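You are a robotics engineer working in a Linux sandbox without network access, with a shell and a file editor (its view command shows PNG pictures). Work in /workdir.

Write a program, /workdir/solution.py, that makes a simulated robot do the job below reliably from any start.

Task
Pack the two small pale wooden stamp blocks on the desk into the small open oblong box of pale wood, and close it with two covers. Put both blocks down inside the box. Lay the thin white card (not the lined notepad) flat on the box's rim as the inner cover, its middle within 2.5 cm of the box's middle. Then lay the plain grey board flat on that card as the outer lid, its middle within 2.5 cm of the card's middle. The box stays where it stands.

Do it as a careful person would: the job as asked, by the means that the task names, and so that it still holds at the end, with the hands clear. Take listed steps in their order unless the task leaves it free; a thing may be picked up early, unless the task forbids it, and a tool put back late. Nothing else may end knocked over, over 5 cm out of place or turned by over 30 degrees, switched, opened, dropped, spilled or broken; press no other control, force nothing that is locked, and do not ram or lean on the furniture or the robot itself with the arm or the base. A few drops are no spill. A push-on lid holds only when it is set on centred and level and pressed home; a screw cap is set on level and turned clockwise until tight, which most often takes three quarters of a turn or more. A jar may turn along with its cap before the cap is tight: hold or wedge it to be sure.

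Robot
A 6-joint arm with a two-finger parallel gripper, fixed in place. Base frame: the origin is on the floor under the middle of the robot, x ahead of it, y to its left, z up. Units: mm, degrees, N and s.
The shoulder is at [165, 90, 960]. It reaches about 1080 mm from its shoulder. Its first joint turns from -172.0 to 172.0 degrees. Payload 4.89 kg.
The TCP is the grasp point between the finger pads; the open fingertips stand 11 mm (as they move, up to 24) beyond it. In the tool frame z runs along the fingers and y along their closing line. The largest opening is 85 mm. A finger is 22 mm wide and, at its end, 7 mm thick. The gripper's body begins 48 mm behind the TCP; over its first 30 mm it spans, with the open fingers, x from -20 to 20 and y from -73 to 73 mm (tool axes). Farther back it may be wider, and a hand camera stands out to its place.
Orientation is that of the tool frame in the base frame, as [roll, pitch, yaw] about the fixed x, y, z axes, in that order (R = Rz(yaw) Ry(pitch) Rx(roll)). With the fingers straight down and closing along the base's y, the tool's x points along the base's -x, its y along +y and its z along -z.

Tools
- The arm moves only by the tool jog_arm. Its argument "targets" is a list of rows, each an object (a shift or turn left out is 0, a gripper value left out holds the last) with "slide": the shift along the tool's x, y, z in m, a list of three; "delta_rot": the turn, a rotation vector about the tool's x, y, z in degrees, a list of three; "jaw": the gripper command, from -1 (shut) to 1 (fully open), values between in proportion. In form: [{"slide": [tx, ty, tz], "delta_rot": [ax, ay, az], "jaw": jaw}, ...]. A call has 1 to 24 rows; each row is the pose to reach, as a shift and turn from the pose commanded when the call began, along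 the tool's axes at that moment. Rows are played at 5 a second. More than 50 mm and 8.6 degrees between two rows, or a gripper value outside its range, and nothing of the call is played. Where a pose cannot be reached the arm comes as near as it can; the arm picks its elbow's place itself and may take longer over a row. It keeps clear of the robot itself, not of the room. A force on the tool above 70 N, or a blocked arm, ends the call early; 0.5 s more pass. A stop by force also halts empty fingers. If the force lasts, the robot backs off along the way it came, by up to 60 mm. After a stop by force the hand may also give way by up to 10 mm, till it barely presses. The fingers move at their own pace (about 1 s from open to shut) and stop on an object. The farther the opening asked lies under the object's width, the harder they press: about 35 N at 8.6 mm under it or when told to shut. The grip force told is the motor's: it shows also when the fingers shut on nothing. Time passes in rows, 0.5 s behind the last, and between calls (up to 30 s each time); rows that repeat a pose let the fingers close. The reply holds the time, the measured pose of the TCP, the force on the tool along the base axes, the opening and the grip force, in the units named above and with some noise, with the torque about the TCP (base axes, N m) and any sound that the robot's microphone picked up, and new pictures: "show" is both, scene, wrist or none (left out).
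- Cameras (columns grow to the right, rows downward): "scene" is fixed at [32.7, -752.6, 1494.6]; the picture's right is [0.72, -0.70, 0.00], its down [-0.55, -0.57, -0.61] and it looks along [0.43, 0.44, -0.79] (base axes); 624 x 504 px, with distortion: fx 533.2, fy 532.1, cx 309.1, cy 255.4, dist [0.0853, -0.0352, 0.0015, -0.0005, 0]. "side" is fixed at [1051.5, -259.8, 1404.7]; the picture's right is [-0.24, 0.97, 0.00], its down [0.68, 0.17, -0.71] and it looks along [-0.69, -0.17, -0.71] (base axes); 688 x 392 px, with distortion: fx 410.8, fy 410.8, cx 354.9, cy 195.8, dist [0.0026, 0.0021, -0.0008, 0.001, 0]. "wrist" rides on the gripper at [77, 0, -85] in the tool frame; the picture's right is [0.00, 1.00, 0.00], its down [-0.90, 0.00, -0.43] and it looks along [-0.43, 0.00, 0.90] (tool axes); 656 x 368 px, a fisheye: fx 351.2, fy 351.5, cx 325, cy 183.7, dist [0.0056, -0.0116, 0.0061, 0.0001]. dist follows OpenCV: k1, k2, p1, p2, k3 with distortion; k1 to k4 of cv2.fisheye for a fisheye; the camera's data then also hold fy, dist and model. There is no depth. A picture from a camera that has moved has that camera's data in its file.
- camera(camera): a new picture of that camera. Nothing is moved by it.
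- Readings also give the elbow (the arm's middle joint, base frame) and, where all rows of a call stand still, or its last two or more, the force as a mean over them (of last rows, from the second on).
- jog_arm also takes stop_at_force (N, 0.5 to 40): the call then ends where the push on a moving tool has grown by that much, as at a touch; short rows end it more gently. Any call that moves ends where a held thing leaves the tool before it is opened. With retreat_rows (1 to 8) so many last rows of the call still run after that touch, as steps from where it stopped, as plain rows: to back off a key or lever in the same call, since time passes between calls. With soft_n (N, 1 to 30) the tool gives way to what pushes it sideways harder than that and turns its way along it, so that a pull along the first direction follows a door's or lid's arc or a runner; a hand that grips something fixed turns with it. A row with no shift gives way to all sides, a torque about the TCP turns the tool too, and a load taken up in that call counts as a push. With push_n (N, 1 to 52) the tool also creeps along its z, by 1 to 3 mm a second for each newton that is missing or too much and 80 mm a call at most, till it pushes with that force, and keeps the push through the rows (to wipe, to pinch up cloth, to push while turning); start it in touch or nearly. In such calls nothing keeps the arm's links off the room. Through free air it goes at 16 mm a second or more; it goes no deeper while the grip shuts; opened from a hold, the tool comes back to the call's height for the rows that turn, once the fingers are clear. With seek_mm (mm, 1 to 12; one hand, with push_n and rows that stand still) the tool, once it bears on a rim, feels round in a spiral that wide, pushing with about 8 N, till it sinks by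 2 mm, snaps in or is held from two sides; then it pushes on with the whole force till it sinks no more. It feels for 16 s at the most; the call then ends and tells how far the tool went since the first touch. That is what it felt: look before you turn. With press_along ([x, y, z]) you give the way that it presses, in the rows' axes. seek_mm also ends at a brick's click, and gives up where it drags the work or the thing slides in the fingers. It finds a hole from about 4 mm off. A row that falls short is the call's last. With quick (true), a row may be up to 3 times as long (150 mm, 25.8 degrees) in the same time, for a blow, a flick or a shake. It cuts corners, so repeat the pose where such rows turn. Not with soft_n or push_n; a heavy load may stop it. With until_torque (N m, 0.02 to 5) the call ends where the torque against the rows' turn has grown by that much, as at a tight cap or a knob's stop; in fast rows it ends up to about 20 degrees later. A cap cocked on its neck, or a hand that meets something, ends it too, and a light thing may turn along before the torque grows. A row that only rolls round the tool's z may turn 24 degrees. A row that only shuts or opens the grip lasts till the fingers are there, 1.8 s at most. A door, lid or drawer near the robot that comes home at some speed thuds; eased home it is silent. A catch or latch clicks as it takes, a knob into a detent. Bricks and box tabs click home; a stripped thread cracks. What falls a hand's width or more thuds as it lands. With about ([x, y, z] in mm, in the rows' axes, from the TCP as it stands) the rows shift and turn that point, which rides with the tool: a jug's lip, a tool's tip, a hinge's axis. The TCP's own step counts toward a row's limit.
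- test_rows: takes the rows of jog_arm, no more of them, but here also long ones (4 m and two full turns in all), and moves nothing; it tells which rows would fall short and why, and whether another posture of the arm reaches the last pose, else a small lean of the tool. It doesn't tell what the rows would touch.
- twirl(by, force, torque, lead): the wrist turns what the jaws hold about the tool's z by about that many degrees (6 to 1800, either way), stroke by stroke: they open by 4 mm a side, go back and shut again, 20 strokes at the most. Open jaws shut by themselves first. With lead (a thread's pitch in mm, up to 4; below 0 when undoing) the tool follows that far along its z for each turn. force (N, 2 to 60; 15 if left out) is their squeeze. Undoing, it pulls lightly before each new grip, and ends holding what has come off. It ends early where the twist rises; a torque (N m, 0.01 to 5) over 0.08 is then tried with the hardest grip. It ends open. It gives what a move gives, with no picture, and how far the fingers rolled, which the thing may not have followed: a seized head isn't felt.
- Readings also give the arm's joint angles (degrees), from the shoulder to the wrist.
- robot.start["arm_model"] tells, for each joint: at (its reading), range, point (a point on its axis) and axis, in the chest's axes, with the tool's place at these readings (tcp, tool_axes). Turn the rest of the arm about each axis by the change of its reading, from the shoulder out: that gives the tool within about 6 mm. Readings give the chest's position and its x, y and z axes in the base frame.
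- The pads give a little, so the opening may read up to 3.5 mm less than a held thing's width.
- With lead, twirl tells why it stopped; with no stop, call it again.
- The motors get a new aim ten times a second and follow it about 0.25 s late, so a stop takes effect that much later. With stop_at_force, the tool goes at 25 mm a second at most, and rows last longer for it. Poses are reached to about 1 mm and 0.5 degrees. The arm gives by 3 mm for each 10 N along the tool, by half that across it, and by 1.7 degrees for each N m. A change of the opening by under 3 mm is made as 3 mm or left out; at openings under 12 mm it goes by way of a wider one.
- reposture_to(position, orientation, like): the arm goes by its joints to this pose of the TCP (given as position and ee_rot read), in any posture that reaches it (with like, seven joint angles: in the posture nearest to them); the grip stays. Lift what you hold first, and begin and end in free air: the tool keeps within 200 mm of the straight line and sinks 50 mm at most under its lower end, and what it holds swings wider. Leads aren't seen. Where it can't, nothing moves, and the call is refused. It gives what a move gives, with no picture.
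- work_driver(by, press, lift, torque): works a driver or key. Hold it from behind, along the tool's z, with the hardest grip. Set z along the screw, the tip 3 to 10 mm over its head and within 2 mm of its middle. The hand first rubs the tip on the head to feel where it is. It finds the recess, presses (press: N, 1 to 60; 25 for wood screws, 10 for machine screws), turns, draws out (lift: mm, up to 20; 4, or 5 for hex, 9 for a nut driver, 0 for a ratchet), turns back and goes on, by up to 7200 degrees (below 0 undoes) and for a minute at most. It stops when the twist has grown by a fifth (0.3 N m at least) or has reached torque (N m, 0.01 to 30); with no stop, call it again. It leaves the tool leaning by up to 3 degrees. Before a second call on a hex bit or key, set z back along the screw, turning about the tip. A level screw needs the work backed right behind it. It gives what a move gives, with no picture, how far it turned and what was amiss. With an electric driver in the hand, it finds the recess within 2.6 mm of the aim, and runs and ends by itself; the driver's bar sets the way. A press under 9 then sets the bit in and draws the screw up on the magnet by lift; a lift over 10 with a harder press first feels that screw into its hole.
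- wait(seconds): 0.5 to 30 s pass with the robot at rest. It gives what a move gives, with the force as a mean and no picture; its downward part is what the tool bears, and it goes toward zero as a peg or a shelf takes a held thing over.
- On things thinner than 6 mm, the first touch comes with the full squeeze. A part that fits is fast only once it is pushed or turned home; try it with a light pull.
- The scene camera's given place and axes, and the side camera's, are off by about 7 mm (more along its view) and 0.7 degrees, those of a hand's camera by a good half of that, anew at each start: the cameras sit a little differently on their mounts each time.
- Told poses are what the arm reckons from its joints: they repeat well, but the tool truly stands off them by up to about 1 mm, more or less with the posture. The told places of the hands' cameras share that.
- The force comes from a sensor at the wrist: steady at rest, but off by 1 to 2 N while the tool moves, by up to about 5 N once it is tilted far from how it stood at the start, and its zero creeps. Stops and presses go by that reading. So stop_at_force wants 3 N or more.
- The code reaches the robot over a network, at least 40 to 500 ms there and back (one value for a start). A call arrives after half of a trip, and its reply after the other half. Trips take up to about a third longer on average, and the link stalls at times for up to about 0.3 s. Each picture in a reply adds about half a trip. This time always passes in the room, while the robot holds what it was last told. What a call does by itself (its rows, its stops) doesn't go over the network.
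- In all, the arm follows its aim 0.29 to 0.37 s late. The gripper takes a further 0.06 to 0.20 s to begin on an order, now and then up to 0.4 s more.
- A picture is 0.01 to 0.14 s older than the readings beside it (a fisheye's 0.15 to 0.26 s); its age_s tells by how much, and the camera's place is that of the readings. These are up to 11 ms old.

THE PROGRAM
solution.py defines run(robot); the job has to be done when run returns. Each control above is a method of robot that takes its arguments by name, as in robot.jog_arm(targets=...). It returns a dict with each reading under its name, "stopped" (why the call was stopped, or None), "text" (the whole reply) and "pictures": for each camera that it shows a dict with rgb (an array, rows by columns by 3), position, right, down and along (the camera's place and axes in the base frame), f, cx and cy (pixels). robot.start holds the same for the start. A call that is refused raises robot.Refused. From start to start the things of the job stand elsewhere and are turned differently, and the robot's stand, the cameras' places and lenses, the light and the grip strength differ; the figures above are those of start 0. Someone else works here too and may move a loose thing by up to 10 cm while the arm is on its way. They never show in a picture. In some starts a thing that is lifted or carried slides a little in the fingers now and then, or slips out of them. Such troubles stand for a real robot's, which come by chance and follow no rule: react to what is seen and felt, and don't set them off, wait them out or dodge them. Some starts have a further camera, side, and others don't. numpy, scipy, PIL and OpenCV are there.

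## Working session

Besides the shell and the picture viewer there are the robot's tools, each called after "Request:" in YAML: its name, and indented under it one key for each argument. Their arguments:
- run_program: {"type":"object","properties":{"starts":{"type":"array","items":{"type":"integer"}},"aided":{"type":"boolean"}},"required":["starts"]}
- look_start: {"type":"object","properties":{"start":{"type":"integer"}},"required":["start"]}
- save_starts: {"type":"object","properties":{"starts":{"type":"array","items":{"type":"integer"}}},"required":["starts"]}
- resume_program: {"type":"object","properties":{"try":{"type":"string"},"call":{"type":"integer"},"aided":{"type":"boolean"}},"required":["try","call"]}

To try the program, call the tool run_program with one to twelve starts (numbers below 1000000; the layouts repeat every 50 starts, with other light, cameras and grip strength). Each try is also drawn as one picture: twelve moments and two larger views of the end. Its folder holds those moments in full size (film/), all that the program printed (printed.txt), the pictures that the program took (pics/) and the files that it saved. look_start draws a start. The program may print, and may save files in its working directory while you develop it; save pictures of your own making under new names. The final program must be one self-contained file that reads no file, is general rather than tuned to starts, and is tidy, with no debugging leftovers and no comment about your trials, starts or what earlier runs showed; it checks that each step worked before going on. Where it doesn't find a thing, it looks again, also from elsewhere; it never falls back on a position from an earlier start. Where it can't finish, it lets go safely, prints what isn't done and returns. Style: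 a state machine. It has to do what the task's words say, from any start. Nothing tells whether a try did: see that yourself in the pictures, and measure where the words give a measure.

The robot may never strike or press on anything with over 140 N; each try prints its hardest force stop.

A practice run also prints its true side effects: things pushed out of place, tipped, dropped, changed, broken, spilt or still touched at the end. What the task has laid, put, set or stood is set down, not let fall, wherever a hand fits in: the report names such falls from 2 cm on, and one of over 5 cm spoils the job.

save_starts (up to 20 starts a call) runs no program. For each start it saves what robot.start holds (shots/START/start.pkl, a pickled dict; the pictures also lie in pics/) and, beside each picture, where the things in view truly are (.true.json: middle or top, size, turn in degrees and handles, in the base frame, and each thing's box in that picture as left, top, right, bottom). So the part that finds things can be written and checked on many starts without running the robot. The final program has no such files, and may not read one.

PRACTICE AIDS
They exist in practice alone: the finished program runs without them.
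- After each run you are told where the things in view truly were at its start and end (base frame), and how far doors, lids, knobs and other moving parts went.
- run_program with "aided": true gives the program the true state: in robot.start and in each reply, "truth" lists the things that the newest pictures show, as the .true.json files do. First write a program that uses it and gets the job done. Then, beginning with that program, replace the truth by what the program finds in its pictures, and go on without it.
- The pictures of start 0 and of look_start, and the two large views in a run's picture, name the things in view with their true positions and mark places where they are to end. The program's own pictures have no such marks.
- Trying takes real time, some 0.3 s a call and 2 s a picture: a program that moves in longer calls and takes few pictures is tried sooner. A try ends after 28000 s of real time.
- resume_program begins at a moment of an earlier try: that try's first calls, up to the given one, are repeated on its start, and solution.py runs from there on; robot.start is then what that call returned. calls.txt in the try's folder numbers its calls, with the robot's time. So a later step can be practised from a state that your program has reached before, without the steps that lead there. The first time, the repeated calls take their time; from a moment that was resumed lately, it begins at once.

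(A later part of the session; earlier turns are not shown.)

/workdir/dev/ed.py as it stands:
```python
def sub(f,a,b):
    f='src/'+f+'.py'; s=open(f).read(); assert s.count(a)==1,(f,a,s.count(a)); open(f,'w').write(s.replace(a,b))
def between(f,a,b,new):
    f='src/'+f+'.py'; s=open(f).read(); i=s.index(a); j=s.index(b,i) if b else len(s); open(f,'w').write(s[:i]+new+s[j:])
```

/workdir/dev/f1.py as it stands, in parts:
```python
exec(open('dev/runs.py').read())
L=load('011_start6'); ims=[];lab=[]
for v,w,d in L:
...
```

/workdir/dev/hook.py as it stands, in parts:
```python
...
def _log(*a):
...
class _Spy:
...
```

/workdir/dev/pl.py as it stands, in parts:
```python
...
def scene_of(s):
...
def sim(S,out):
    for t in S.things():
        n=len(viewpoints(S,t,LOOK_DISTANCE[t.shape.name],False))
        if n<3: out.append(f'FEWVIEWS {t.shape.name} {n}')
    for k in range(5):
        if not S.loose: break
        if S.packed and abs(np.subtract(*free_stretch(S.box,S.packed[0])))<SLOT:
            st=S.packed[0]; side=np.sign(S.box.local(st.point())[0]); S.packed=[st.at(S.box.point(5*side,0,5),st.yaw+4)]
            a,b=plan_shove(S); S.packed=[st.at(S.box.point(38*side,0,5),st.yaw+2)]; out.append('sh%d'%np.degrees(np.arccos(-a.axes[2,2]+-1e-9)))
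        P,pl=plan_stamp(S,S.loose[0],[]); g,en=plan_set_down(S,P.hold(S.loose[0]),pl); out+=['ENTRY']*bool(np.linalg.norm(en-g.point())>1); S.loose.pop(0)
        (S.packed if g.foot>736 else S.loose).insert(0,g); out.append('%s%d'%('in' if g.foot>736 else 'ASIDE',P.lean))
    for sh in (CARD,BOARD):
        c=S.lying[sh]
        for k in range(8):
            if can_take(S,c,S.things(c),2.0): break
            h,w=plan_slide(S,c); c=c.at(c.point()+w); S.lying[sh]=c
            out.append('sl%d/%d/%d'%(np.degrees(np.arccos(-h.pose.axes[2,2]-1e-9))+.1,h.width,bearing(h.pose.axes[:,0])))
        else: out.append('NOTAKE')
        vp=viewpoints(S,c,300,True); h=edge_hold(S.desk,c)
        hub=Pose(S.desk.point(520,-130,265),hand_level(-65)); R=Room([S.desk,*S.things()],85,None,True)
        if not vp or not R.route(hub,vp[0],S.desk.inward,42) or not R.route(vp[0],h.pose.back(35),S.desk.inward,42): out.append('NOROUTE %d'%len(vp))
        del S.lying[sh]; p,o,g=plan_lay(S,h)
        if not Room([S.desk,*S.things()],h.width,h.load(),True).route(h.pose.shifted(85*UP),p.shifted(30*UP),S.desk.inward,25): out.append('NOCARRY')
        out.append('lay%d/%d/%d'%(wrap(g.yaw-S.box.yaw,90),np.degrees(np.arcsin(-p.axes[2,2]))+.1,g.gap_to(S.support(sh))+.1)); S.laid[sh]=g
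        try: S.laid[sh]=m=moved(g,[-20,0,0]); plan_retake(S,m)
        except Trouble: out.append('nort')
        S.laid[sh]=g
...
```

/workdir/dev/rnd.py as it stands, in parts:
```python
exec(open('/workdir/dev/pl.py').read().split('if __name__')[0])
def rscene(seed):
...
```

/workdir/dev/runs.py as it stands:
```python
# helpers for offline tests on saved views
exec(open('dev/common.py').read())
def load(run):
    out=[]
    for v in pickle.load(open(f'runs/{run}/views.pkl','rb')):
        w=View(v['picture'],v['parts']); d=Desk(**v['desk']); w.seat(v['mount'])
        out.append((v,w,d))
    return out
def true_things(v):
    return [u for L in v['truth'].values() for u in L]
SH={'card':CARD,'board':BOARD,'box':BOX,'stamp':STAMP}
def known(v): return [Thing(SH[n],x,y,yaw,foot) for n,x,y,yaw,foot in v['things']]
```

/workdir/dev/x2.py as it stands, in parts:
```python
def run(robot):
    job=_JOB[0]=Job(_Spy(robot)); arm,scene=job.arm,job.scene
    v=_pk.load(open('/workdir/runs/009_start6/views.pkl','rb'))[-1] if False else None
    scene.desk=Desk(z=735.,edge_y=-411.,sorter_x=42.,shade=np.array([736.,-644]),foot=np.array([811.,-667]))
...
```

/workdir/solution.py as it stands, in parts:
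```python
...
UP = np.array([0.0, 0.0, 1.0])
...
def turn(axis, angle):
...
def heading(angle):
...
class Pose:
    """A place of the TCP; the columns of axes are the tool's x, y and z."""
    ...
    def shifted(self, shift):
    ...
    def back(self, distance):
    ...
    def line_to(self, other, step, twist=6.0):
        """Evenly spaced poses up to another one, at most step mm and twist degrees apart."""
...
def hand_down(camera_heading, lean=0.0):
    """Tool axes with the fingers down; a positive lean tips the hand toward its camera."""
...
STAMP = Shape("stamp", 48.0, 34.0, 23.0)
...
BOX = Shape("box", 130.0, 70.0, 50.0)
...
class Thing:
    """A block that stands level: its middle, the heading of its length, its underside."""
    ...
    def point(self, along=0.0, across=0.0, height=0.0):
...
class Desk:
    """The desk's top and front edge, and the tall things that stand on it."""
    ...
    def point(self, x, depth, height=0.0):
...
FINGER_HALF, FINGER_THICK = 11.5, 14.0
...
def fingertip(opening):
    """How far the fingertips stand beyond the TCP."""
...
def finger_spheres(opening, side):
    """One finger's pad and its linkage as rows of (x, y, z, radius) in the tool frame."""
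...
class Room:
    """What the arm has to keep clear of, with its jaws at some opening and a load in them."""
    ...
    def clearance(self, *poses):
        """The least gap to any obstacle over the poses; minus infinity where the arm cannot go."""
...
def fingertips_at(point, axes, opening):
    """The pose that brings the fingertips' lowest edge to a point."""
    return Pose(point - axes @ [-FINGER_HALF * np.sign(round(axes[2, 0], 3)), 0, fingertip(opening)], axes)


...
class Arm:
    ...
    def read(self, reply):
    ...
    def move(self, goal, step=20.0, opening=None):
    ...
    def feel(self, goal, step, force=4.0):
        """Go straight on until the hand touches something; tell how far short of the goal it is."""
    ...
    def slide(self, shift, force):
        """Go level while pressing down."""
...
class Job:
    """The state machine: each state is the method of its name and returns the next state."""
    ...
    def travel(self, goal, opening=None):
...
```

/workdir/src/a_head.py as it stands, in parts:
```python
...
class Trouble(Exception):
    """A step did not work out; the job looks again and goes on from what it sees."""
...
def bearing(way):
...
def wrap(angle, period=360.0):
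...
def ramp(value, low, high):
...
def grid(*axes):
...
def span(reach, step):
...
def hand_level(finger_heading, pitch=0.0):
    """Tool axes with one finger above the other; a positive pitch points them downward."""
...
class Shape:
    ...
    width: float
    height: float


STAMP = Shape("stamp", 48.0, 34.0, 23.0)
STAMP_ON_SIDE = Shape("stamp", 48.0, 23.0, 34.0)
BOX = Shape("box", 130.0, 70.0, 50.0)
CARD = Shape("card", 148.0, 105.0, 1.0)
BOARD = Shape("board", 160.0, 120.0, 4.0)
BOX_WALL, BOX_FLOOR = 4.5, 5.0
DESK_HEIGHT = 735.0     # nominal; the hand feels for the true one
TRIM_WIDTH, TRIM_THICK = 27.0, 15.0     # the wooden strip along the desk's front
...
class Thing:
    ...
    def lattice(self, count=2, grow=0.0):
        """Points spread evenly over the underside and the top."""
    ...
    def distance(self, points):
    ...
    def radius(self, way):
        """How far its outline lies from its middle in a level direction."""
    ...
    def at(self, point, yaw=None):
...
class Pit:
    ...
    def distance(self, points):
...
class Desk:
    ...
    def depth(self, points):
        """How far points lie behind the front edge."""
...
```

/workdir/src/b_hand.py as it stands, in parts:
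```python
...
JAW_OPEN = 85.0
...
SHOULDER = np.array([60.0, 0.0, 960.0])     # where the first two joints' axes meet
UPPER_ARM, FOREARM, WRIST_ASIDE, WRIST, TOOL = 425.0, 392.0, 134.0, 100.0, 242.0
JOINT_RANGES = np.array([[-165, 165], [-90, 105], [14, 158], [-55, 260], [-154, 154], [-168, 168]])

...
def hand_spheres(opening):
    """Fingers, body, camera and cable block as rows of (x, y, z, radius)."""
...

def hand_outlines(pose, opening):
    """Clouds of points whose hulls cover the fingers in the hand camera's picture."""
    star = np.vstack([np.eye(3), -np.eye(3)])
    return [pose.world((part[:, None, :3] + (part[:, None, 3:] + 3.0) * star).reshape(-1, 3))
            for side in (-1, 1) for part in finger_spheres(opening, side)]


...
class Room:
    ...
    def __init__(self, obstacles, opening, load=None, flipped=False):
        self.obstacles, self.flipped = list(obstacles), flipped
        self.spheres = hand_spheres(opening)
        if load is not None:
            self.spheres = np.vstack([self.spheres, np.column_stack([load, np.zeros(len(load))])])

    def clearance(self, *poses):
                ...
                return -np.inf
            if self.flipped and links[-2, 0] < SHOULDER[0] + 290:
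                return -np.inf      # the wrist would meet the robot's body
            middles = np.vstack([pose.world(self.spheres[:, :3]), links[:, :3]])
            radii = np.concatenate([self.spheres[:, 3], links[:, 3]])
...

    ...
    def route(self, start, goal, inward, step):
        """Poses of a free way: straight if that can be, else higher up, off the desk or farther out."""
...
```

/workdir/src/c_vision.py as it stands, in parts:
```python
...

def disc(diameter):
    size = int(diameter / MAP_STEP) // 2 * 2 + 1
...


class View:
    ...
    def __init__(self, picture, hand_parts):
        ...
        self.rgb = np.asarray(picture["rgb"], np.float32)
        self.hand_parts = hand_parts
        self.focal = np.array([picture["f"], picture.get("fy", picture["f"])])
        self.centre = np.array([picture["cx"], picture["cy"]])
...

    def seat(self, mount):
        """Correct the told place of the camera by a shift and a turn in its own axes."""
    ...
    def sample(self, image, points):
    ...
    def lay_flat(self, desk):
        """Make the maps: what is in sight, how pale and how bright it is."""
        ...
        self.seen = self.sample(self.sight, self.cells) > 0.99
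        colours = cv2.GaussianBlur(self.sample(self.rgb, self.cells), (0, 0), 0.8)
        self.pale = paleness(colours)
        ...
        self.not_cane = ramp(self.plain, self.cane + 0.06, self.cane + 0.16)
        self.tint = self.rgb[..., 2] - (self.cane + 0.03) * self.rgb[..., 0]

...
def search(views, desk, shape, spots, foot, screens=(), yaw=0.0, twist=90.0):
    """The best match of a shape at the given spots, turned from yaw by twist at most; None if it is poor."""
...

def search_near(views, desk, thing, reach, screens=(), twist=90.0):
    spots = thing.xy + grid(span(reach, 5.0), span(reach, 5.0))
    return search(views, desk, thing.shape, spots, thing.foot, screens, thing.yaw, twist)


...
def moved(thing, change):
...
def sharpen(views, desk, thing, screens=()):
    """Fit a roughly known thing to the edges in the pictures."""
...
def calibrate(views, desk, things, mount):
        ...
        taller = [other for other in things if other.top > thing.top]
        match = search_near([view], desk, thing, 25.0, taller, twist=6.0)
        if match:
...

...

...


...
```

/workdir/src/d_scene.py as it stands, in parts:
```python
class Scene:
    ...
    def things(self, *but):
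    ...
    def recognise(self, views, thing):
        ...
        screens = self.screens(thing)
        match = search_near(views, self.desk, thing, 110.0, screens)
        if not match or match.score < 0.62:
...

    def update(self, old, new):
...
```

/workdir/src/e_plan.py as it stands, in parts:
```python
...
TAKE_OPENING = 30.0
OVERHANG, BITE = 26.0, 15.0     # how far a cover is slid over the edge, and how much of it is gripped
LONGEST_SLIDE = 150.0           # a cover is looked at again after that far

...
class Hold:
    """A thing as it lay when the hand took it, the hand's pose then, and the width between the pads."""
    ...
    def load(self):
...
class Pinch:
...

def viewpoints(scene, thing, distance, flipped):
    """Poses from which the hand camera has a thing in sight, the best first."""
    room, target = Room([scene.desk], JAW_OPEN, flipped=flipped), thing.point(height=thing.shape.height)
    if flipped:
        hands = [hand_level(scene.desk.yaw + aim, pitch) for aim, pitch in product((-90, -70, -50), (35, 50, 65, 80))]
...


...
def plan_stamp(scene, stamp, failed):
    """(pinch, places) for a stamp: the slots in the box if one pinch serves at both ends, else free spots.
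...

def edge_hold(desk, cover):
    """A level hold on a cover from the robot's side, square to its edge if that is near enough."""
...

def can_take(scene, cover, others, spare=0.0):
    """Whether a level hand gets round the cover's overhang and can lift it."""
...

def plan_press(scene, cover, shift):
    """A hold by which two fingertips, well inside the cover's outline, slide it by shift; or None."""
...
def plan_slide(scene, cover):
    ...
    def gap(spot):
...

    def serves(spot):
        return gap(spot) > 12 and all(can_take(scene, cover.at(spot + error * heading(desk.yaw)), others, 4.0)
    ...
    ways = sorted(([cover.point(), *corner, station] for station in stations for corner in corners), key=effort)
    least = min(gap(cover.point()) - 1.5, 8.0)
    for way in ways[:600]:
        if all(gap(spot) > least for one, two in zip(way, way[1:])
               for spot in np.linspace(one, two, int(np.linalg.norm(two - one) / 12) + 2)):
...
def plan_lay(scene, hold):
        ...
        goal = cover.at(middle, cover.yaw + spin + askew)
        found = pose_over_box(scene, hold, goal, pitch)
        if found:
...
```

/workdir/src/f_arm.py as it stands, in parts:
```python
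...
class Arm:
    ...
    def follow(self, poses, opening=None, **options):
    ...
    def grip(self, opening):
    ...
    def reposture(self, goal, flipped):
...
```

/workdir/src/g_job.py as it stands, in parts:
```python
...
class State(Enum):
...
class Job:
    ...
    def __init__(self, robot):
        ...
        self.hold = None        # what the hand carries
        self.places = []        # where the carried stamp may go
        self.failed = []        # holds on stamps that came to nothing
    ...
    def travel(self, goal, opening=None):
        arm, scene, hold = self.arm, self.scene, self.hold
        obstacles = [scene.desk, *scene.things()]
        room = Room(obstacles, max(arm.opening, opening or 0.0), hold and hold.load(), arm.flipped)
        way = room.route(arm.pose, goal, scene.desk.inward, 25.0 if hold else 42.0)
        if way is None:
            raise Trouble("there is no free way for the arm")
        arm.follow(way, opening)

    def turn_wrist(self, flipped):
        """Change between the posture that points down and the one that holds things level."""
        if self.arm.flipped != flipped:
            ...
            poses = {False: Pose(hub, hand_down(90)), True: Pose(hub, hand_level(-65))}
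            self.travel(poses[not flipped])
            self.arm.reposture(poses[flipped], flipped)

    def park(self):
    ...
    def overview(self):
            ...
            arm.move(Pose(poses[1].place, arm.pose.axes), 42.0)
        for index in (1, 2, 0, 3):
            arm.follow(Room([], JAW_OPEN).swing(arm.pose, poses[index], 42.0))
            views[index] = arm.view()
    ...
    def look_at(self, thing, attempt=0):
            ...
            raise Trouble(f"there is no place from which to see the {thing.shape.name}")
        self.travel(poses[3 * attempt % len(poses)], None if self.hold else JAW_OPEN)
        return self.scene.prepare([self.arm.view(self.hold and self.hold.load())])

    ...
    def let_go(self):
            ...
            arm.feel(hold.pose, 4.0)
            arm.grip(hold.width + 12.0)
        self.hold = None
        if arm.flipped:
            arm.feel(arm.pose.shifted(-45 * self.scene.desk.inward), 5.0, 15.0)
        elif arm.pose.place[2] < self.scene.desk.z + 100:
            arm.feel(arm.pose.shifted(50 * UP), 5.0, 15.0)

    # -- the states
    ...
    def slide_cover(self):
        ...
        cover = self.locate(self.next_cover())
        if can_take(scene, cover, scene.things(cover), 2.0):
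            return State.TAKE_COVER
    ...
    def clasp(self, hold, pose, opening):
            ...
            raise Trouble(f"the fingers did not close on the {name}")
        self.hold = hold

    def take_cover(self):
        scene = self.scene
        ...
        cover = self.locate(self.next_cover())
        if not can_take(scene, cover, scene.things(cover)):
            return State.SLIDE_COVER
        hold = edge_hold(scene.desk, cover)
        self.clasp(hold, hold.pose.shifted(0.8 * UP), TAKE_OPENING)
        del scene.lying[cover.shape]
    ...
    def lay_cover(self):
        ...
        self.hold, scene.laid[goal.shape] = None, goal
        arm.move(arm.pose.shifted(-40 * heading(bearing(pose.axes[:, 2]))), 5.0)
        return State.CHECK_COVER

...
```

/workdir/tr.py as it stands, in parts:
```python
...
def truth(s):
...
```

```bash
cd /workdir; cat > /tmp/e1.py <<'E'
exec(open('dev/ed.py').read())
sub('e_plan','''    """The pose that brings the fingertips' lowest edge to a point."""
    return Pose(point - axes @ [-FINGER_HALF * np.sign(round(axes[2, 0], 3)), 0, fingertip(opening)], axes)
''','''    """The pose that brings the middle of the fingertips' lowest edge to a point."""
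    pads = np.vstack([finger_spheres(opening, side)[0][:, :3] for side in (-1, 1)]) @ axes.T
    return Pose(point - pads[pads[:, 2] < pads[:, 2].min() + 0.1].mean(0), axes)
''')
E
python3 /tmp/e1.py
cat > dev/x3.py <<'E'

def run(robot):
    job=_JOB[0]=Job(_Spy(robot)); arm,scene=job.arm,job.scene
    scene.desk=Desk(z=734.6,edge_y=-408.3,yaw=-0.2,sorter_x=-58.,shade=np.array([636.2,-644.5]),foot=np.array([709.7,-668]))
    scene.box=Thing(BOX,698,-522.5,5,734.6); job.mapped=True
    def now():
        u=min(_T['wooden stamp'],key=lambda u:u['centre'][1]+u['centre'][2]*50); _log('NOW',u['centre'],u['yaw'],u['tilt']); return Thing(STAMP,u['centre'][0],u['centre'][1],u['yaw'],734.6)
    def tug(shift,leans,cams,force):
        t=now()
        for lean,toward,cam in product(leans,range(0,360,15),cams):
            axes=turn(np.cross(UP,heading(toward)),lean)@hand_down(toward+cam); P=fingertips_at(t.point(height=23),axes,0.)
            way=[P.shifted(8*UP+k*shift) for k in (0,.5,1)]+P.shifted(8*UP).line_to(P.shifted(8*UP).back(65),15)
            if Room([scene.desk,scene.box],0.).clearance(*way)>3: break
        else: _log('none'); return
        _log('TUG',lean,toward,cam,shift)
        job.travel(P.shifted(8*UP).back(65),0.); arm.move(P.shifted(8*UP),10); arm.feel(P.shifted(-6*UP),1.5); arm.slide(shift,force)
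        arm.move(arm.pose.shifted(8*UP)); arm.move(arm.pose.back(65)); now()
    tug(np.array([-50.,0,0]),(35,40,45,50,55,60),(90,-90),6.)
    tug(np.array([-50.,0,0]),(40,45),(0,),6.)
    tug(np.array([0,40.,0]),(0,10,20),(0,),6.)
    tug(np.array([-30,-30.,0]),(0,10,20),(0,),4.)
E
cat src/[a-z]_*.py dev/hook.py dev/x3.py > solution.py; python3 -m py_compile solution.py
```

```text
(no output)
```

Request:
resume_program:
  try: "009_start15"
  call: 51
  aided: true

```text
start 15: the program ran to its end; ended at 154 s after 0 calls; force stops 0; side effects: none; picture: runs/012_start15/film.png
truly, at the start (base frame, mm): wooden stamp middle [564.0, -612.0, 746.0], turned -174.0 degrees; wooden box middle [699.0, -523.0, 760.0], turned 5.0 degrees; wooden stamp middle [389.0, -603.0, 746.0], turned 132.0 degrees; insert card middle [408.0, -451.0, 735.0], turned 0.0 degrees; cane desk top top [50.0, -745.0, 735.0], turned 0.0 degrees; cover board middle [139.0, -496.0, 737.0], turned 0.0 degrees; file folder middle [-82.0, -594.0, 987.0], turned -3.0 degrees; file folder middle [-98.0, -599.0, 984.0], turned -3.0 degrees; desk lamp shade middle [636.0, -644.0, 923.0], turned to -0.0 degrees (shut 0.0, open 50.0); spiral notebook middle [-114.0, -603.0, 977.0], turned -3.0 degrees; sketchbook middle [-130.0, -609.0, 962.0], turned -3.0 degrees; journal middle [-146.0, -609.0, 962.0], turned -3.0 degrees
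truly, at the end (base frame, mm): wooden stamp middle [627.0, -599.0, 746.0], turned -177.0 degrees; wooden box middle [699.0, -523.0, 760.0], turned 5.0 degrees; wooden stamp middle [661.0, -528.0, 751.0], turned 94.0 degrees; insert card middle [408.0, -451.0, 735.0], turned 0.0 degrees; cover board middle [139.0, -496.0, 737.0], turned 0.0 degrees; desk lamp shade middle [636.0, -644.0, 923.0], turned to -0.0 degrees (shut 0.0, open 50.0); desk lamp button middle [686.0, -661.0, 767.0], slid to -0.0 (shut 0.0, open 2.0); desk lamp middle [715.0, -670.0, 885.0], turned -108.0 degrees; notepad middle [665.0, -845.0, 739.0], turned 0.0 degrees
truly, parts that move: desk lamp shade turns from 0 (shut) to 50 (open) degrees: -0 at the start, -0 to -0 on the way, -0 at the end; desk lamp button slides from 0 (shut) to 2 (open) mm: -0 at the start, -0 to -0 on the way, -0 at the end; keyboard delete key slides from 0 (shut) to 2 (open) mm: -0 at the start, -0 to -0 on the way, -0 at the end; keyboard zero key slides from 0 (shut) to 2 (open) mm: -0 at the start, -0 to -0 on the way, -0 at the end; keyboard dash key slides from 0 (shut) to 2 (open) mm: -0 at the start, -0 to -0 on the way, -0 at the end; keyboard nine key slides from 0 (shut) to 2 (open) mm: -0 at the start, -0 to -0 on the way, -0 at the end; keyboard p key slides from 0 (shut) to 2 (open) mm: -0 at the start, -0 to -0 on the way, -0 at the end; keyboard eight key slides from 0 (shut) to 2 (open) mm: -0 at the start, -0 to -0 on the way, -0 at the end
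```

```bash
cd /workdir; cat runs/012_start15/log.txt | cut -c1-170 | tail; cat > /tmp/t.py <<'E'
exec(open('dev/common.py').read())
desk=Desk(z=734.6,edge_y=-408.3,yaw=-0.2,sorter_x=-58.,shade=np.array([636.2,-644.5]),foot=np.array([709.7,-668])); box=Thing(BOX,698,-522.5,5,734.6); t=Thing(STAMP,627,-599,3,734.6)
R=Room([desk,box],0.)
for off in (0,14):
  for cam in (0,90,-90,45,-45):
    best=[]
    for lean,toward in product(range(30,70,4),range(90,240,10)):
        axes=turn(np.cross(UP,heading(toward)),lean)@hand_down(toward+cam); P=fingertips_at(t.point(-off,height=23),axes,0.)
        best.append((round(R.clearance(P,P.shifted(8*UP)),1),lean,toward))
    print(off,cam,sorted(best)[-3:])
E
python3 /tmp/t.py
```

```text
      truth insert card ([408.0, -451.0, 735.0], 0.0, 0)
      truth cover board ([139.0, -496.0, 737.0], 0.0, 0)
NOW [627.0, -599.0, 746.0] -177.0 0
none
NOW [627.0, -599.0, 746.0] -177.0 0
none
NOW [627.0, -599.0, 746.0] -177.0 0
none
NOW [627.0, -599.0, 746.0] -177.0 0
none
0 0 [(np.float64(-0.6), 58, 120), (np.float64(2.0), 58, 140), (np.float64(3.1), 58, 130)]
0 90 [(np.float64(9.0), 66, 180), (np.float64(9.0), 66, 190), (np.float64(9.0), 66, 210)]
0 -90 [(np.float64(9.0), 66, 190), (np.float64(9.0), 66, 200), (np.float64(9.0), 66, 210)]
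0 45 [(np.float64(11.4), 62, 150), (np.float64(11.4), 62, 160), (np.float64(11.4), 62, 170)]
0 -45 [(np.float64(7.7), 62, 140), (np.float64(7.9), 66, 170), (np.float64(10.4), 62, 130)]
14 0 [(np.float64(4.4), 54, 130), (np.float64(5.2), 54, 110), (np.float64(5.8), 54, 120)]
14 90 [(np.float64(9.0), 66, 210), (np.float64(9.0), 66, 220), (np.float64(9.0), 66, 230)]
14 -90 [(np.float64(9.0), 66, 210), (np.float64(9.0), 66, 220), (np.float64(9.0), 66, 230)]
14 45 [(np.float64(11.4), 62, 170), (np.float64(11.4), 62, 180), (np.float64(11.4), 62, 190)]
14 -45 [(np.float64(11.0), 62, 130), (np.float64(12.2), 62, 150), (np.float64(12.5), 62, 140)]
```

```bash
cd /workdir; sed -i 's/(35,40,45,50,55,60),(90,-90)/(50,56,62,68),(90,-90)/; s/(40,45),(0,)/(40,45,50,56),(0,45,-45)/; s/(0,10,20),(0,)/(0,10,20,30,40),(0,)/' dev/x3.py; cat src/[a-z]_*.py dev/hook.py dev/x3.py > solution.py
```

```text
(no output)
```

Request:
resume_program:
  try: "009_start15"
  call: 51
  aided: true

```text
start 15: the program ran to its end; ended at 170 s after 6 calls; force stops 0; side effects: none; picture: runs/013_start15/film.png
truly, at the start (base frame, mm): wooden stamp middle [564.0, -612.0, 746.0], turned -174.0 degrees; wooden box middle [699.0, -523.0, 760.0], turned 5.0 degrees; wooden stamp middle [389.0, -603.0, 746.0], turned 132.0 degrees; insert card middle [408.0, -451.0, 735.0], turned 0.0 degrees; cane desk top top [50.0, -745.0, 735.0], turned 0.0 degrees; cover board middle [139.0, -496.0, 737.0], turned 0.0 degrees; file folder middle [-82.0, -594.0, 987.0], turned -3.0 degrees; file folder middle [-98.0, -599.0, 984.0], turned -3.0 degrees; desk lamp shade middle [636.0, -644.0, 923.0], turned to -0.0 degrees (shut 0.0, open 50.0); spiral notebook middle [-114.0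, -603.0, 977.0], turned -3.0 degrees; sketchbook middle [-130.0, -609.0, 962.0], turned -3.0 degrees; journal middle [-146.0, -609.0, 962.0], turned -3.0 degrees
truly, at the end (base frame, mm): wooden stamp middle [627.0, -599.0, 746.0], turned -177.0 degrees; wooden box middle [699.0, -523.0, 760.0], turned 5.0 degrees; wooden stamp middle [661.0, -528.0, 751.0], turned 94.0 degrees; insert card middle [408.0, -451.0, 735.0], turned 0.0 degrees; cane desk top top [50.0, -745.0, 735.0], turned 0.0 degrees; cover board middle [139.0, -496.0, 737.0], turned 0.0 degrees; desk lamp shade middle [636.0, -644.0, 923.0], turned to -0.0 degrees (shut 0.0, open 50.0); desk lamp button middle [686.0, -661.0, 767.0], slid to -0.0 (shut 0.0, open 2.0); desk lamp middle [715.0, -670.0, 885.0], turned -108.0 degrees; notepad middle [665.0, -845.0, 739.0], turned 0.0 degrees
truly, parts that move: desk lamp shade turns from 0 (shut) to 50 (open) degrees: -0 at the start, -0 to -0 on the way, -0 at the end; desk lamp button slides from 0 (shut) to 2 (open) mm: -0 at the start, -0 to -0 on the way, -0 at the end
```

```bash
cd /workdir; cat runs/013_start15/log.txt | cut -c1-150 | grep -v 'truth\|MOVED' | tail -50
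```

```text
NOW [627.0, -599.0, 746.0] -177.0 0
none
NOW [627.0, -599.0, 746.0] -177.0 0
TUG 56 120 0 [-50.   0.   0.]
   #1 jog n7  t158 p[593.0, -540.3, 824.6] F[-1.5, -3.1, 0.5] w0.0 q[-54, 50, 104, 210, 94, 3] 
   #2 jog n8  t160 p[620.7, -587.4, 789.7] F[-1.4, -2.2, 0.2] w0.0 q[-54, 57, 93, 207, 94, 3] 
   #3 jog n12 {'stop_at_force': 4.0} t163 p[620.4, -587.2, 780.2] F[-1.9, -3.0, 2.0] w0.0 q[-54, 59, 93, 208, 94, 3] stopped in row 10: the force on t
   #4 jog n13 {'push_n': 6.0} t167 p[570.5, -587.9, 775.8] F[-0.4, -2.8, 0.7] w0.0 q[-58, 57, 99, 213, 91, 0] 
   #5 jog n2  t168 p[570.8, -587.6, 784.1] F[-1.1, -2.7, -0.1] w0.0 q[-58, 56, 99, 212, 91, 0] 
   #6 jog n5  t170 p[543.3, -540.7, 820.4] F[-1.8, -3.2, 0.7] w0.0 q[-58, 49, 110, 215, 91, 1] 
NOW [627.0, -599.0, 746.0] -177.0 0
NOW [627.0, -599.0, 746.0] -177.0 0
none
NOW [627.0, -599.0, 746.0] -177.0 0
none
```

```bash
cd /workdir; cat > /tmp/e1.py <<'E'
exec(open('dev/ed.py').read())
sub('b_hand','''body])




def hand_outlines''','''body])


def hand_outlines''')
sub('b_hand','[-55, 260], [-154, 154], [-168, 168]])','[-55, 260], [-155, 155], [-168, 168]])')
sub('b_hand','''        self.spheres = hand_spheres(opening)
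''','''        self.most_bend = np.interp(opening, [32, 60], [155, 143])    # open fingers meet the forearm sooner
        self.spheres = hand_spheres(opening)
''')
sub('b_hand','''            if self.flipped and links[-2, 0] < SHOULDER[0] + 290:
                return -np.inf      # the wrist would meet the robot's body
''','''            if self.flipped and (links[-2, 0] < SHOULDER[0] + 275 or -joints[4] > self.most_bend):
                return -np.inf      # the hand would meet the robot itself
''')
between('e_plan','def edge_hold','def plan_press','''def edge_hold(desk, cover, swing):
    """A level hold on a cover from the robot's side, swung by some angle from square to its edge."""
    askew = wrap(cover.yaw - desk.yaw, 90)
    aim = desk.yaw - 90 + (askew if abs(askew) < 15 else 0) + swing
    way, thickness = heading(aim), cover.shape.height
    place = cover.point(height=thickness / 2) - (cover.radius(way) - BITE + fingertip(thickness)) * way
    return Hold(cover, Pose(place, hand_level(aim)), thickness)


def plan_take(scene, cover, others, spare=0.0, swings=SWINGS):
    """A hold by which a level hand gets round the cover's overhang and can lift it; or None."""
    room = Room([scene.desk, *others], TAKE_OPENING, flipped=True)
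    above = np.vstack([cover.lattice(9) + height * UP for height in (0, 25, 50)])
    if all(other.distance(above).min() > 2.0 + spare for other in others if other.top > cover.top + 5):
        for swing in swings:
            hold = edge_hold(scene.desk, cover, swing)
            if room.clearance(hold.pose, hold.pose.back(BITE + 20), hold.pose.shifted(90 * UP)) > 3.5 + spare:
                return hold
    return None


''')
sub('e_plan','''LONGEST_SLIDE =''','''SWINGS = (0, 7, -7, 14, -14)    # of the level hand from square to the cover's edge
LONGEST_SLIDE =''')
between('e_plan','    def serves(spot)','    least = min(gap','''    def station_cost(spot):
        """Squarer holds and smaller overhangs cost less; a spot that will not do costs infinitely much."""
        for swing in SWINGS if gap(spot) > 12 else ():
            if all(plan_take(scene, cover.at(spot + error * heading(desk.yaw)), others, 3.0, [swing])
                   for error in (-12, 12)):
                return 12 * abs(swing) - 3 * desk.depth(spot)
        return np.inf

    def length(way):
        return np.linalg.norm(np.diff(way, axis=0), axis=1).sum() + 30 * len(way)

    depths = np.arange(cover.radius(desk.inward) - OVERHANG, 24.0, -6.5)
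    stations = [desk.point(x, depth) for x, depth in product((cover.x, *range(285, 800, 15)), depths)]
    corners = [[]] + [[desk.point(x, depth)] for x, depth in grid(np.arange(200, 700, 40), np.arange(90, 260, 30))]
    ways = [(cost, [cover.point(), *corner, station]) for station in stations
            if (cost := station_cost(station)) < np.inf for corner in corners]
''')
sub('e_plan','''    for way in ways[:600]:
''','''    for _, way in sorted(ways, key=lambda entry: entry[0] + length(entry[1]))[:900]:
''')
between('e_plan','    hold = edge_hold(scene.desk, cover)\n    for pitch','        found = pose','''    for swing, pitch in product(SWINGS, range(0, 16, 3)):
        hold = edge_hold(scene.desk, cover, swing)
''')
sub('g_job','if can_take(scene, cover, scene.things(cover), 2.0):','if plan_take(scene, cover, scene.things(cover), 1.5):')
sub('g_job','''        if not can_take(scene, cover, scene.things(cover)):
            return State.SLIDE_COVER
        hold = edge_hold(scene.desk, cover)
''','''        hold = plan_take(scene, cover, scene.things(cover))
        if not hold:
            return State.SLIDE_COVER
''')
sub('g_job','''        obstacles = [scene.desk, *scene.things()]
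        room = Room(obstacles, max(arm.opening, opening or 0.0), hold and hold.load(), arm.flipped)
''','''        self.retreat = None
        if arm.flipped and opening and opening < arm.opening - 5:
            arm.grip(opening)
        room = Room([scene.desk, *scene.things()], max(arm.opening, opening or 0.0), hold and hold.load(), arm.flipped)
''')
sub('g_job','''        arm.follow(way, opening)

''','''        arm.follow(way, opening)
        self.retreat = goal

''')
sub('g_job','''        self.places = [] ''','''        self.retreat = None     # the pose in free air from which the present piece of work began
        self.places = [] ''')
sub('g_job','''            self.travel(poses[not flipped])
            self.arm.reposture(poses[flipped], flipped)
''','''            self.travel(poses[not flipped], None if self.hold else TAKE_OPENING)
            self.retreat = None
            self.arm.reposture(poses[flipped], flipped)
''')
sub('g_job','''        self.travel(poses[3 * attempt % len(poses)], None if self.hold else JAW_OPEN)
''','''        self.travel(poses[3 * attempt % len(poses)], None if self.hold else looking_opening(self.arm.flipped))
''')
sub('g_job','''        if arm.flipped:
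            arm.feel(arm.pose.shifted(-45 * self.scene.desk.inward), 5.0, 15.0)
        elif arm.pose.place[2] < self.scene.desk.z + 100:
            arm.feel(arm.pose.shifted(50 * UP), 5.0, 15.0)
''','''        retreat, self.retreat = self.retreat, None
        if retreat:
            arm.feel(retreat, 5.0, 15.0)
''')
sub('g_job','''            arm.grip(hold.width + 12.0)
''','''            arm.grip(hold.width + 12.0)
            if arm.flipped:
                self.retreat = arm.pose.back(BITE + 20)
''')
sub('g_job','''        self.hold = hold

    def take_cover''','''        self.hold, self.retreat = hold, None

    def take_cover''')
sub('g_job','''        arm.move(arm.pose.shifted(-40 * heading(bearing(pose.axes[:, 2]))), 5.0)
''','''        self.retreat = arm.pose.shifted(-40 * heading(bearing(pose.axes[:, 2])))
        arm.move(self.retreat, 5.0)
''')
sub('g_job','''        for index in (1, 2, 0, 3):
''','''        self.retreat = None
        for index in (1, 2, 0, 3):
''')
sub('e_plan','''def viewpoints(''','''def looking_opening(flipped):
    """Open fingers hide least, but a level hand gets about better with them half shut."""
    return TAKE_OPENING if flipped else JAW_OPEN


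def viewpoints(''')
sub('e_plan','''    room, target = Room([scene.desk], JAW_OPEN, flipped=flipped), thing.point(height=thing.shape.height)
''','''    room = Room([scene.desk], looking_opening(flipped), flipped=flipped)
    target = thing.point(height=thing.shape.height)
''')
s=open('dev/pl.py').read()
s=s.replace("if can_take(S,c,S.things(c),2.0): break","if plan_take(S,c,S.things(c),1.5): break").replace("h=edge_hold(S.desk,c)","h=plan_take(S,c,S.things(c)); out.append('sw%d'%wrap(bearing(h.pose.axes[:,2])+90))").replace("*S.things()],85,None,True)","*S.things()],30,None,True)").replace("else: out.append('NOTAKE')","else: raise Trouble('NOTAKE')")
s=s.replace("        try: S.laid[sh]=m","        if not Room([S.desk,*S.things()],30,None,True).route(p.shifted(-40*heading(bearing(p.axes[:,2]))),hub,S.desk.inward,42): out.append('NOBACK')\n        try: S.laid[sh]=m")
open('dev/pl.py','w').write(s)
E
python3 /tmp/e1.py; (python3 dev/pl.py 'range(0,20)' > v/p0.txt & python3 dev/pl.py 'range(20,40)' > v/p1.txt; wait); cat v/p0.txt v/p1.txt
```

```text
0 in0 sh0 in0 sl0/60/90 sw0 lay0/0/5 sl0/60/90 sw0 lay4/0/5 4s
1 in0 sh0 in0 sl0/60/90 sw0 lay0/0/5 sl0/60/90 sw0 lay4/0/5 4s
2 in20 sh20 in20 sl0/60/90 sw0 lay0/6/5 sl0/60/90 sw0 lay0/0/5 6s
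3 ASIDE35 in8 sh8 in8 sl0/60/90 sw0 lay0/0/5 sl0/60/90 sw0 lay0/0/5 6s
4 in20 sh20 in14 sl0/60/90 sw0 lay0/3/5 sl20/60/90 sl0/60/90 sw0 lay0/0/5 6s
5 in0 sh0 in0 sl0/60/90 sw0 lay0/0/5 sl0/60/0 sl0/60/90 sw0 lay0/0/5 5s
6 in-14 sh25 in20 sl0/60/90 sw0 lay0/3/5 sl14/60/90 sl0/60/90 sw0 lay0/0/5 6s
7 in20 sh20 in20 sl0/60/90 sw0 lay0/3/5 sl0/60/0 sl0/60/90 sw0 lay0/0/5 6s
8 ASIDE14 in20 sh20 in14 sl0/60/90 sw0 lay0/6/5 sl0/60/90 sw0 lay0/0/5 7s
9 ENTRY in-14 sh8 in-14 sl0/60/90 sw0 lay0/9/5 sl14/60/90 sl0/60/90 sw0 lay0/6/5 7s
10 in0 sh0 in0 sl0/60/90 sw0 lay0/0/5 sl0/60/90 sl0/60/90 sw0 lay0/0/5 5s
11 in20 sh14 in8 sl0/60/90 sw0 lay0/3/5 sl0/60/0 sl0/60/90 sw0 lay0/0/5 6s
12 in14 sh8 in8 sl0/60/90 sw0 lay0/0/5 sl0/60/90 sw0 lay0/0/5 5s
13 in25 sh8 in-8 sl0/60/0 sl0/60/90 sw0 lay0/0/5 sl0/60/90 sw0 lay0/0/5 4s
14 in8 sh8 in8 sl0/60/90 sw0 lay0/0/5 sl14/60/0 sl0/60/90 sw0 lay4/0/5 5s
15 ASIDE39 in14 sh14 in0 sl0/60/90 sw0 lay0/3/5 sl0/60/90 sl0/60/90 sw0 lay0/0/5 7s
16 in14 sh14 in14 sl0/60/90 sw0 lay0/0/5 sl0/60/90 sl0/60/90 sw0 lay0/0/5 6s
17 in14 sh14 in14 sl0/60/90 sw0 lay0/0/5 sl0/60/0 sl0/60/90 sw0 lay0/0/5 5s
18 in20 sh8 in0 sl0/60/90 sw0 lay0/3/5 sl0/60/90 sw0 lay0/0/5 3s
19 in8 sh8 in0 sl0/60/90 sw0 lay0/0/5 sl0/60/90 sw0 lay4/0/5 4s
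20 in25 sh14 in14 sl0/60/90 sw0 lay0/0/5 sl14/60/0 sl0/60/90 sl0/60/90 sw0 lay0/0/5 6s
21 ENTRY in14 sh14 in-14 sl0/60/90 sw0 lay0/9/5 sl8/60/90 sl0/60/90 sl0/60/90 sw0 lay0/6/5 7s
22 ASIDE14 ENTRY in-25 sh20 in-25 sl0/60/90 sw0 lay0/9/5 sl8/60/0 sl0/60/90 sw0 lay0/6/5 9s
23 in14 sh14 in14 sl0/60/90 sl0/60/90 sw0 lay0/0/5 sl0/60/90 sw0 lay0/0/5 5s
24 in14 sh14 in8 sl0/60/90 sw0 lay0/0/5 sl0/60/90 sw0 lay0/3/5 5s
25 in30 sh20 in14 sl0/60/90 sw0 lay0/3/5 sl8/60/90 sl0/60/90 sw0 lay0/0/5 5s
26 in8 sh8 in8 sl0/60/90 sw0 lay0/0/5 sl30/60/0 sl0/60/0 sw0 lay0/0/5 6s
27 in30 sh8 in0 sl0/60/90 sw0 lay0/6/5 sl0/60/90 sl0/60/90 sw0 lay0/0/5 5s
28 in8 sh8 in0 sl0/60/90 sw0 lay0/0/5 sl14/60/0 sl0/60/90 sw0 lay0/0/5 5s
29 in-8 sh14 ASIDE30 in-8 sl0/60/90 sw0 lay0/0/5 sl14/60/0 sl0/60/90 sw0 lay0/0/5 7s
30 in0 sh0 in0 sl0/60/90 sl0/60/90 sw0 lay0/0/5 sl8/60/0 sl0/60/90 sw0 lay4/0/5 5s
31 ASIDE43 in8 sh8 in0 sl0/60/90 sw0 lay0/0/5 sl8/60/0 sl0/60/90 sw0 lay4/0/5 6s
32 in14 sh0 in0 sl0/60/90 sw0 lay0/0/5 sl14/60/0 sl0/60/90 sw0 lay0/0/5 5s
33 in8 sh8 in8 sl0/60/90 sw0 lay0/0/5 sl0/60/90 sw0 lay0/0/5 5s
34 in0 sh8 in-8 sl20/60/90 sw7 lay0/0/5 sl20/60/90 sl0/60/90 sw0 lay4/0/5 6s
35 in0 sh0 in0 sl0/60/90 sw0 lay0/0/5 sl14/60/0 sl0/60/90 sw0 lay0/0/5 5s
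36 ASIDE39 in0 sh0 in0 sl0/60/90 sw0 lay0/0/5 sl14/60/90 sl0/60/90 sl0/60/90 sw0 lay0/0/5 7s
37 in30 sh14 ASIDE46 in-8 sl0/60/90 sw0 lay0/6/5 sl0/60/90 sw0 lay0/0/5 5s
38 in8 sh8 ASIDE35 in8 sl0/60/90 sw0 lay0/0/5 sl0/60/90 sl0/60/90 sw0 lay0/0/5 6s
39 in8 sh8 in8 sl0/60/90 sl0/60/90 sw0 lay0/0/5 sl0/60/90 sl0/60/90 sw0 lay0/0/5 5s
```

```bash
cd /workdir; cat > dev/mv.py <<'E'
# perturbed true layouts: mv.py kind 'range'
exec(open('/workdir/dev/pl.py').read().split('if __name__')[0])
def mscene(seed,kind):
    r=np.random.default_rng(seed); S=scene_of(seed%40); d=S.desk
    t={'stamp':S.loose[r.integers(2)],'card':S.lying[CARD],'board':S.lying[BOARD],'box':S.box}[kind]
    for k in range(500):
        n=t.at(t.point()+r.uniform(50,100)*heading(r.uniform(0,360)),t.yaw+r.uniform(-5,5)); P=n.lattice(9)
        if d.depth(P).min()<0 or P[:,0].min()<d.sorter_x+20 or P[:,0].max()>d.sorter_x+108+720: continue
        if np.linalg.norm(P[:,:2]-d.foot,axis=1).min()<80: continue
        if all(min(o.distance(P).min(),n.distance(o.lattice(9)).min())>10 for o in S.things(t)): break
    S.update(t,n)
    if kind=='stamp':
        S.loose.sort(key=lambda s:s is n)
    return S,n
if __name__=='__main__':
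  kind=sys.argv[1]
  for s in eval(sys.argv[2]):
    t0=time.time(); o=[]; S,n=mscene(s,kind)
    try:
        if kind=='stamp': S.loose=[n]; o.append(plan_stamp(S,n,[])[0].lean)
        else: sim(S,o)
    except Trouble as e: o+=['FAIL',e]
    print(s,*o,'%.0fs'%(time.time()-t0),'rel shade',(n.xy-S.desk.shade).round(),'yaw %.0f'%n.yaw,'rel box',(n.xy-S.box.xy).round(),'depth %.0f'%S.desk.depth(n.xy),flush=True)
E
(python3 dev/mv.py stamp 'range(0,400)' > v/m0.txt & (python3 dev/mv.py card 'range(0,40)' > v/m1.txt;python3 dev/mv.py board 'range(0,40)' > v/m2.txt); wait); wc -l v/m?.txt; grep 'FAIL\|NO' v/m?.txt | cut -c1-220
```

```text
Still running in the background as job /tmp/bash_jobs.1000/37c884e6ac92 (pid 4198).
```

```bash
cd /workdir; cat /tmp/bash_jobs.1000/37c884e6ac92/stdout /tmp/bash_jobs.1000/37c884e6ac92/stderr | cut -c1-200
```

```text
  400 v/m0.txt
   40 v/m1.txt
   40 v/m2.txt
  480 total
v/m0.txt:143 FAIL the hand cannot get at a stamp 1s rel shade [-25.  31.] yaw 96 rel box [-67. -94.] depth 202
v/m0.txt:358 FAIL the hand cannot get at a stamp 1s rel shade [-33.  67.] yaw 88 rel box [-24. -74.] depth 166
v/m0.txt:398 FAIL the hand cannot get at a stamp 1s rel shade [-33.  -2.] yaw 93 rel box [ -24. -143.] depth 235
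v/m1.txt:12 in14 sh8 in8 FAIL there is no way to slide the card to the edge 514s rel shade [-97. 153.] yaw -3 rel box [-78.  19.] depth 80
```

```bash
cd /workdir; cat > /tmp/e1.py <<'E'
exec(open('dev/ed.py').read())
between('a_head','''    height: float


STAMP =''','BOX = Shape','''    height: float
    rubber: tuple = None    # the way that a stamp's rubber faces: along, across, up


STAMP = Shape("stamp", 48.0, 34.0, 23.0, (0, 0, -1))
STAMP_ON_SIDE = Shape("stamp", 48.0, 23.0, 34.0, (0, 1, 0))
STAMP_ON_END = Shape("stamp", 34.0, 23.0, 48.0, (0, 1, 0))
STAMP_ON_BACK = Shape("stamp", 48.0, 34.0, 23.0, (0, 0, 1))
TIPPED = (STAMP_ON_SIDE, STAMP_ON_END, STAMP_ON_BACK)
''')
sub('c_vision','''def disc(''','''def redness(rgb):
    """From 0 to 1, how much each pixel looks like a stamp's rubber."""
    red, green, blue = cv2.split(cv2.GaussianBlur(rgb, (0, 0), 0.7))
    hue = (red - 2 * green + blue) / (red + 25)
    return ramp(hue - np.median(hue), 0.14, 0.26).astype(np.float32)


def disc(''')
sub('c_vision','''        self.hand_parts = hand_parts
''','''        self.red = redness(self.rgb)
        self.whitened = self.rgb + self.red[..., None] * (190 - self.rgb)   # rubber counts as pale wood
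        self.hand_parts = hand_parts
''')
sub('c_vision','self.sample(self.rgb, self.cells), (0, 0), 0.8)','self.sample(self.whitened, self.cells), (0, 0), 0.8)')
sub('c_vision','self.tint = self.rgb[..., 2] - (self.cane + 0.03) * self.rgb[..., 0]','self.tint = self.whitened[..., 2] - (self.cane + 0.03) * self.whitened[..., 0]')
sub('c_vision','''def search_near(views, desk, thing, reach, screens=(), twist=90.0):
    spots = thing.xy + grid(span(reach, 5.0), span(reach, 5.0))
    return search(views, desk, thing.shape, spots, thing.foot, screens, thing.yaw, twist)
''','''def around(thing, reach):
    return thing.xy + grid(span(reach, 5.0), span(reach, 5.0))


def rubber_shown(views, stamp):
    """From 0 to 1, how red the pictures are where the rubber of a tipped stamp would show."""
    shape, normal, reds = stamp.shape, np.array(stamp.shape.rubber, float), []
    unit = grid(*[np.linspace(-0.7, 0.7, 5)] * 3) * (1 - normal) + normal
    for view in views:
        facing = stamp.local(view.place) @ normal > 0.3 * (view.place[2] - stamp.top)
        spots = unit if facing else unit * [1, 1, 0] + [0, 0, 0.9]
        local = (spots + UP) * [shape.length, shape.width, shape.height] / 2 + span(3, 1)[:, None, None] * normal
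        points = local @ turn(UP, stamp.yaw).T + stamp.point()
        if view.sample(view.sight, points).mean() > 0.9:
            reds.append(view.sample(view.red, points).mean(1).max())
    return max(reds, default=0.0)


def search_stamp(views, desk, spots, screens):
    """The best match of a stamp, upright or tipped; the rubber tells which way it lies."""
    upright = search(views, desk, STAMP, spots, desk.z, screens)
    if upright and rubber_shown(views, replace(upright, shape=STAMP_ON_BACK)) > 0.5:
        return replace(upright, shape=STAMP_ON_BACK)
    matches = [upright] if upright else []
    for match in filter(None, (search(views, desk, shape, spots, desk.z, screens) for shape in TIPPED[:2])):
        match = max(match, moved(match, [0, 0, 180]), key=lambda stamp: rubber_shown(views, stamp))
        matches.append(replace(match, score=match.score - 0.25 + 0.3 * ramp(rubber_shown(views, match), 0.1, 0.5)))
    return max(matches, key=lambda stamp: stamp.score, default=None)
''')
sub('c_vision','match = search_near([view], desk, thing, 25.0, taller, twist=6.0)','match = search([view], desk, thing.shape, around(thing, 25.0), thing.foot, taller, thing.yaw, 6.0)')
sub('d_scene','match = search_near(views, self.desk, thing, 110.0, screens)','match = search(views, self.desk, thing.shape, around(thing, 110.0), thing.foot, screens, thing.yaw)')
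E
python3 /tmp/e1.py; cat > dev/f2.py <<'E'
exec(open('dev/runs.py').read())
NM={STAMP:'up',STAMP_ON_SIDE:'side',STAMP_ON_END:'end',STAMP_ON_BACK:'back'}
def rep(views,d,c,reach=110):
    sp=np.array(c[:2])+grid(span(reach,5),span(reach,5)); o=[]
    for sh in (STAMP,*TIPPED[:2]):
        m=search(views,d,sh,sp,d.z)
        if m: o.append('%s %.2f r%.2f/%.2f'%(NM[sh],m.score,rubber_shown(views,replace(m,shape=STAMP_ON_BACK) if sh is STAMP else m),0 if sh is STAMP else rubber_shown(views,moved(m,[0,0,180]))))
    b=search_stamp(views,d,sp,())
    if b: b2=sharpen(views,d,b)
    return ' | '.join(o), '=>', b and '%s %.2f e(%.1f %.1f) yaw %.0f'%(NM[b.shape],b.score,b2.x-c[0],b2.y-c[1],b2.yaw)
if __name__=='__main__':
    L=load('011_start6'); mount=pickle.load(open('runs/009_start6/views.pkl','rb'))[-1]['mount']; ov=[]
    for v,w,d in L:
        w.seat(mount); w.lay_flat(d); u=min(v['truth']['wooden stamp'],key=lambda u:u['centre'][0])
        if v['place'][2]>1000:
            ov.append(w)
            if len(ov)==4: print('OV',v['state'],*rep(ov,d,u['centre'])); ov=[]
        else: print(v['call'],v['state'],*rep([w],d,u['centre']))
E
python3 dev/f2.py; python3 - <<'E'
import sys; sys.path.insert(0,'/workdir')
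from tr import truth
for s in (0,1,2,3,6,9,15):
    T=truth(s); dk=[t for t in T if t['name']=='cane desk top'][0]['top']; e=dk[1]+332
    print(s,[(t['name'][:12],int(t['centre'][0]-dk[0]),int(e-t['centre'][1]),[int(x) for x in t.get('size',[])][:2]) for t in T if 'centre' in t and t['centre'][2]<800 and e-t['centre'][1]>250 and 'key ' not in t['name']+' '][:7])
E
```

```text
OV side up 0.71 r0.27/0.00 | side 0.93 r0.00/0.93 => side 0.98 e(0.5 1.0) yaw 257
12 side up 0.59 r0.10/0.00 | side 1.00 r0.00/0.93 | end 0.90 r0.00/0.81 => side 1.05 e(0.3 0.7) yaw 257
14 side up 0.66 r0.07/0.00 | side 1.00 r0.00/0.99 | end 0.74 r0.00/0.20 => side 1.05 e(-0.3 1.7) yaw 257
16 side up 0.75 r0.19/0.00 | side 1.00 r0.00/1.00 | end 0.96 r0.00/1.00 => side 1.05 e(-0.0 0.9) yaw 257
26 side up 0.95 r1.00/0.00 | side 0.97 r0.81/1.00 | end 0.89 r0.46/1.00 => back 0.95 e(-1.1 2.3) yaw 76
OV down up 0.77 r0.97/0.00 | side 0.77 r1.00/0.80 | end 0.56 r1.00/1.00 => back 0.77 e(-1.0 3.3) yaw 76
37 down up 0.98 r1.00/0.00 | side 0.88 r1.00/1.00 | end 0.90 r1.00/1.00 => back 0.98 e(-0.5 2.5) yaw 75
39 down up 0.99 r1.00/0.00 | side 0.93 r1.00/1.00 | end 0.89 r1.00/1.00 => back 0.99 e(-0.2 3.0) yaw 76
41 down up 0.98 r1.00/0.00 | side 0.88 r0.00/0.00 | end 1.00 r1.00/1.00 => back 0.98 e(-0.0 2.6) yaw 76
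51 down up 0.70 r0.30/0.00 | side 0.66 r0.00/0.00 | end 0.96 r0.00/0.95 => end 1.01 e(0.0 0.3) yaw 169
OV end side 0.50 r0.00/0.04 | end 0.89 r0.00/0.10 => end 0.65 e(0.8 3.1) yaw 167
62 end up 0.69 r0.11/0.00 | side 0.69 r0.00/0.32 | end 0.99 r0.00/0.85 => end 1.04 e(-0.1 1.2) yaw 166
64 end up 0.60 r0.00/0.00 | side 0.65 r0.00/0.00 | end 0.96 r0.00/0.78 => end 1.01 e(-0.1 1.3) yaw 165
66 end up 0.62 r0.03/0.00 | side 0.66 r0.00/0.00 | end 0.99 r0.00/0.20 => end 0.81 e(0.5 1.6) yaw 164
0 []
1 []
2 [('small box', -211, 253, [60, 42])]
3 []
6 []
9 [('desk mat', 140, 472, [560, 340])]
15 []
```

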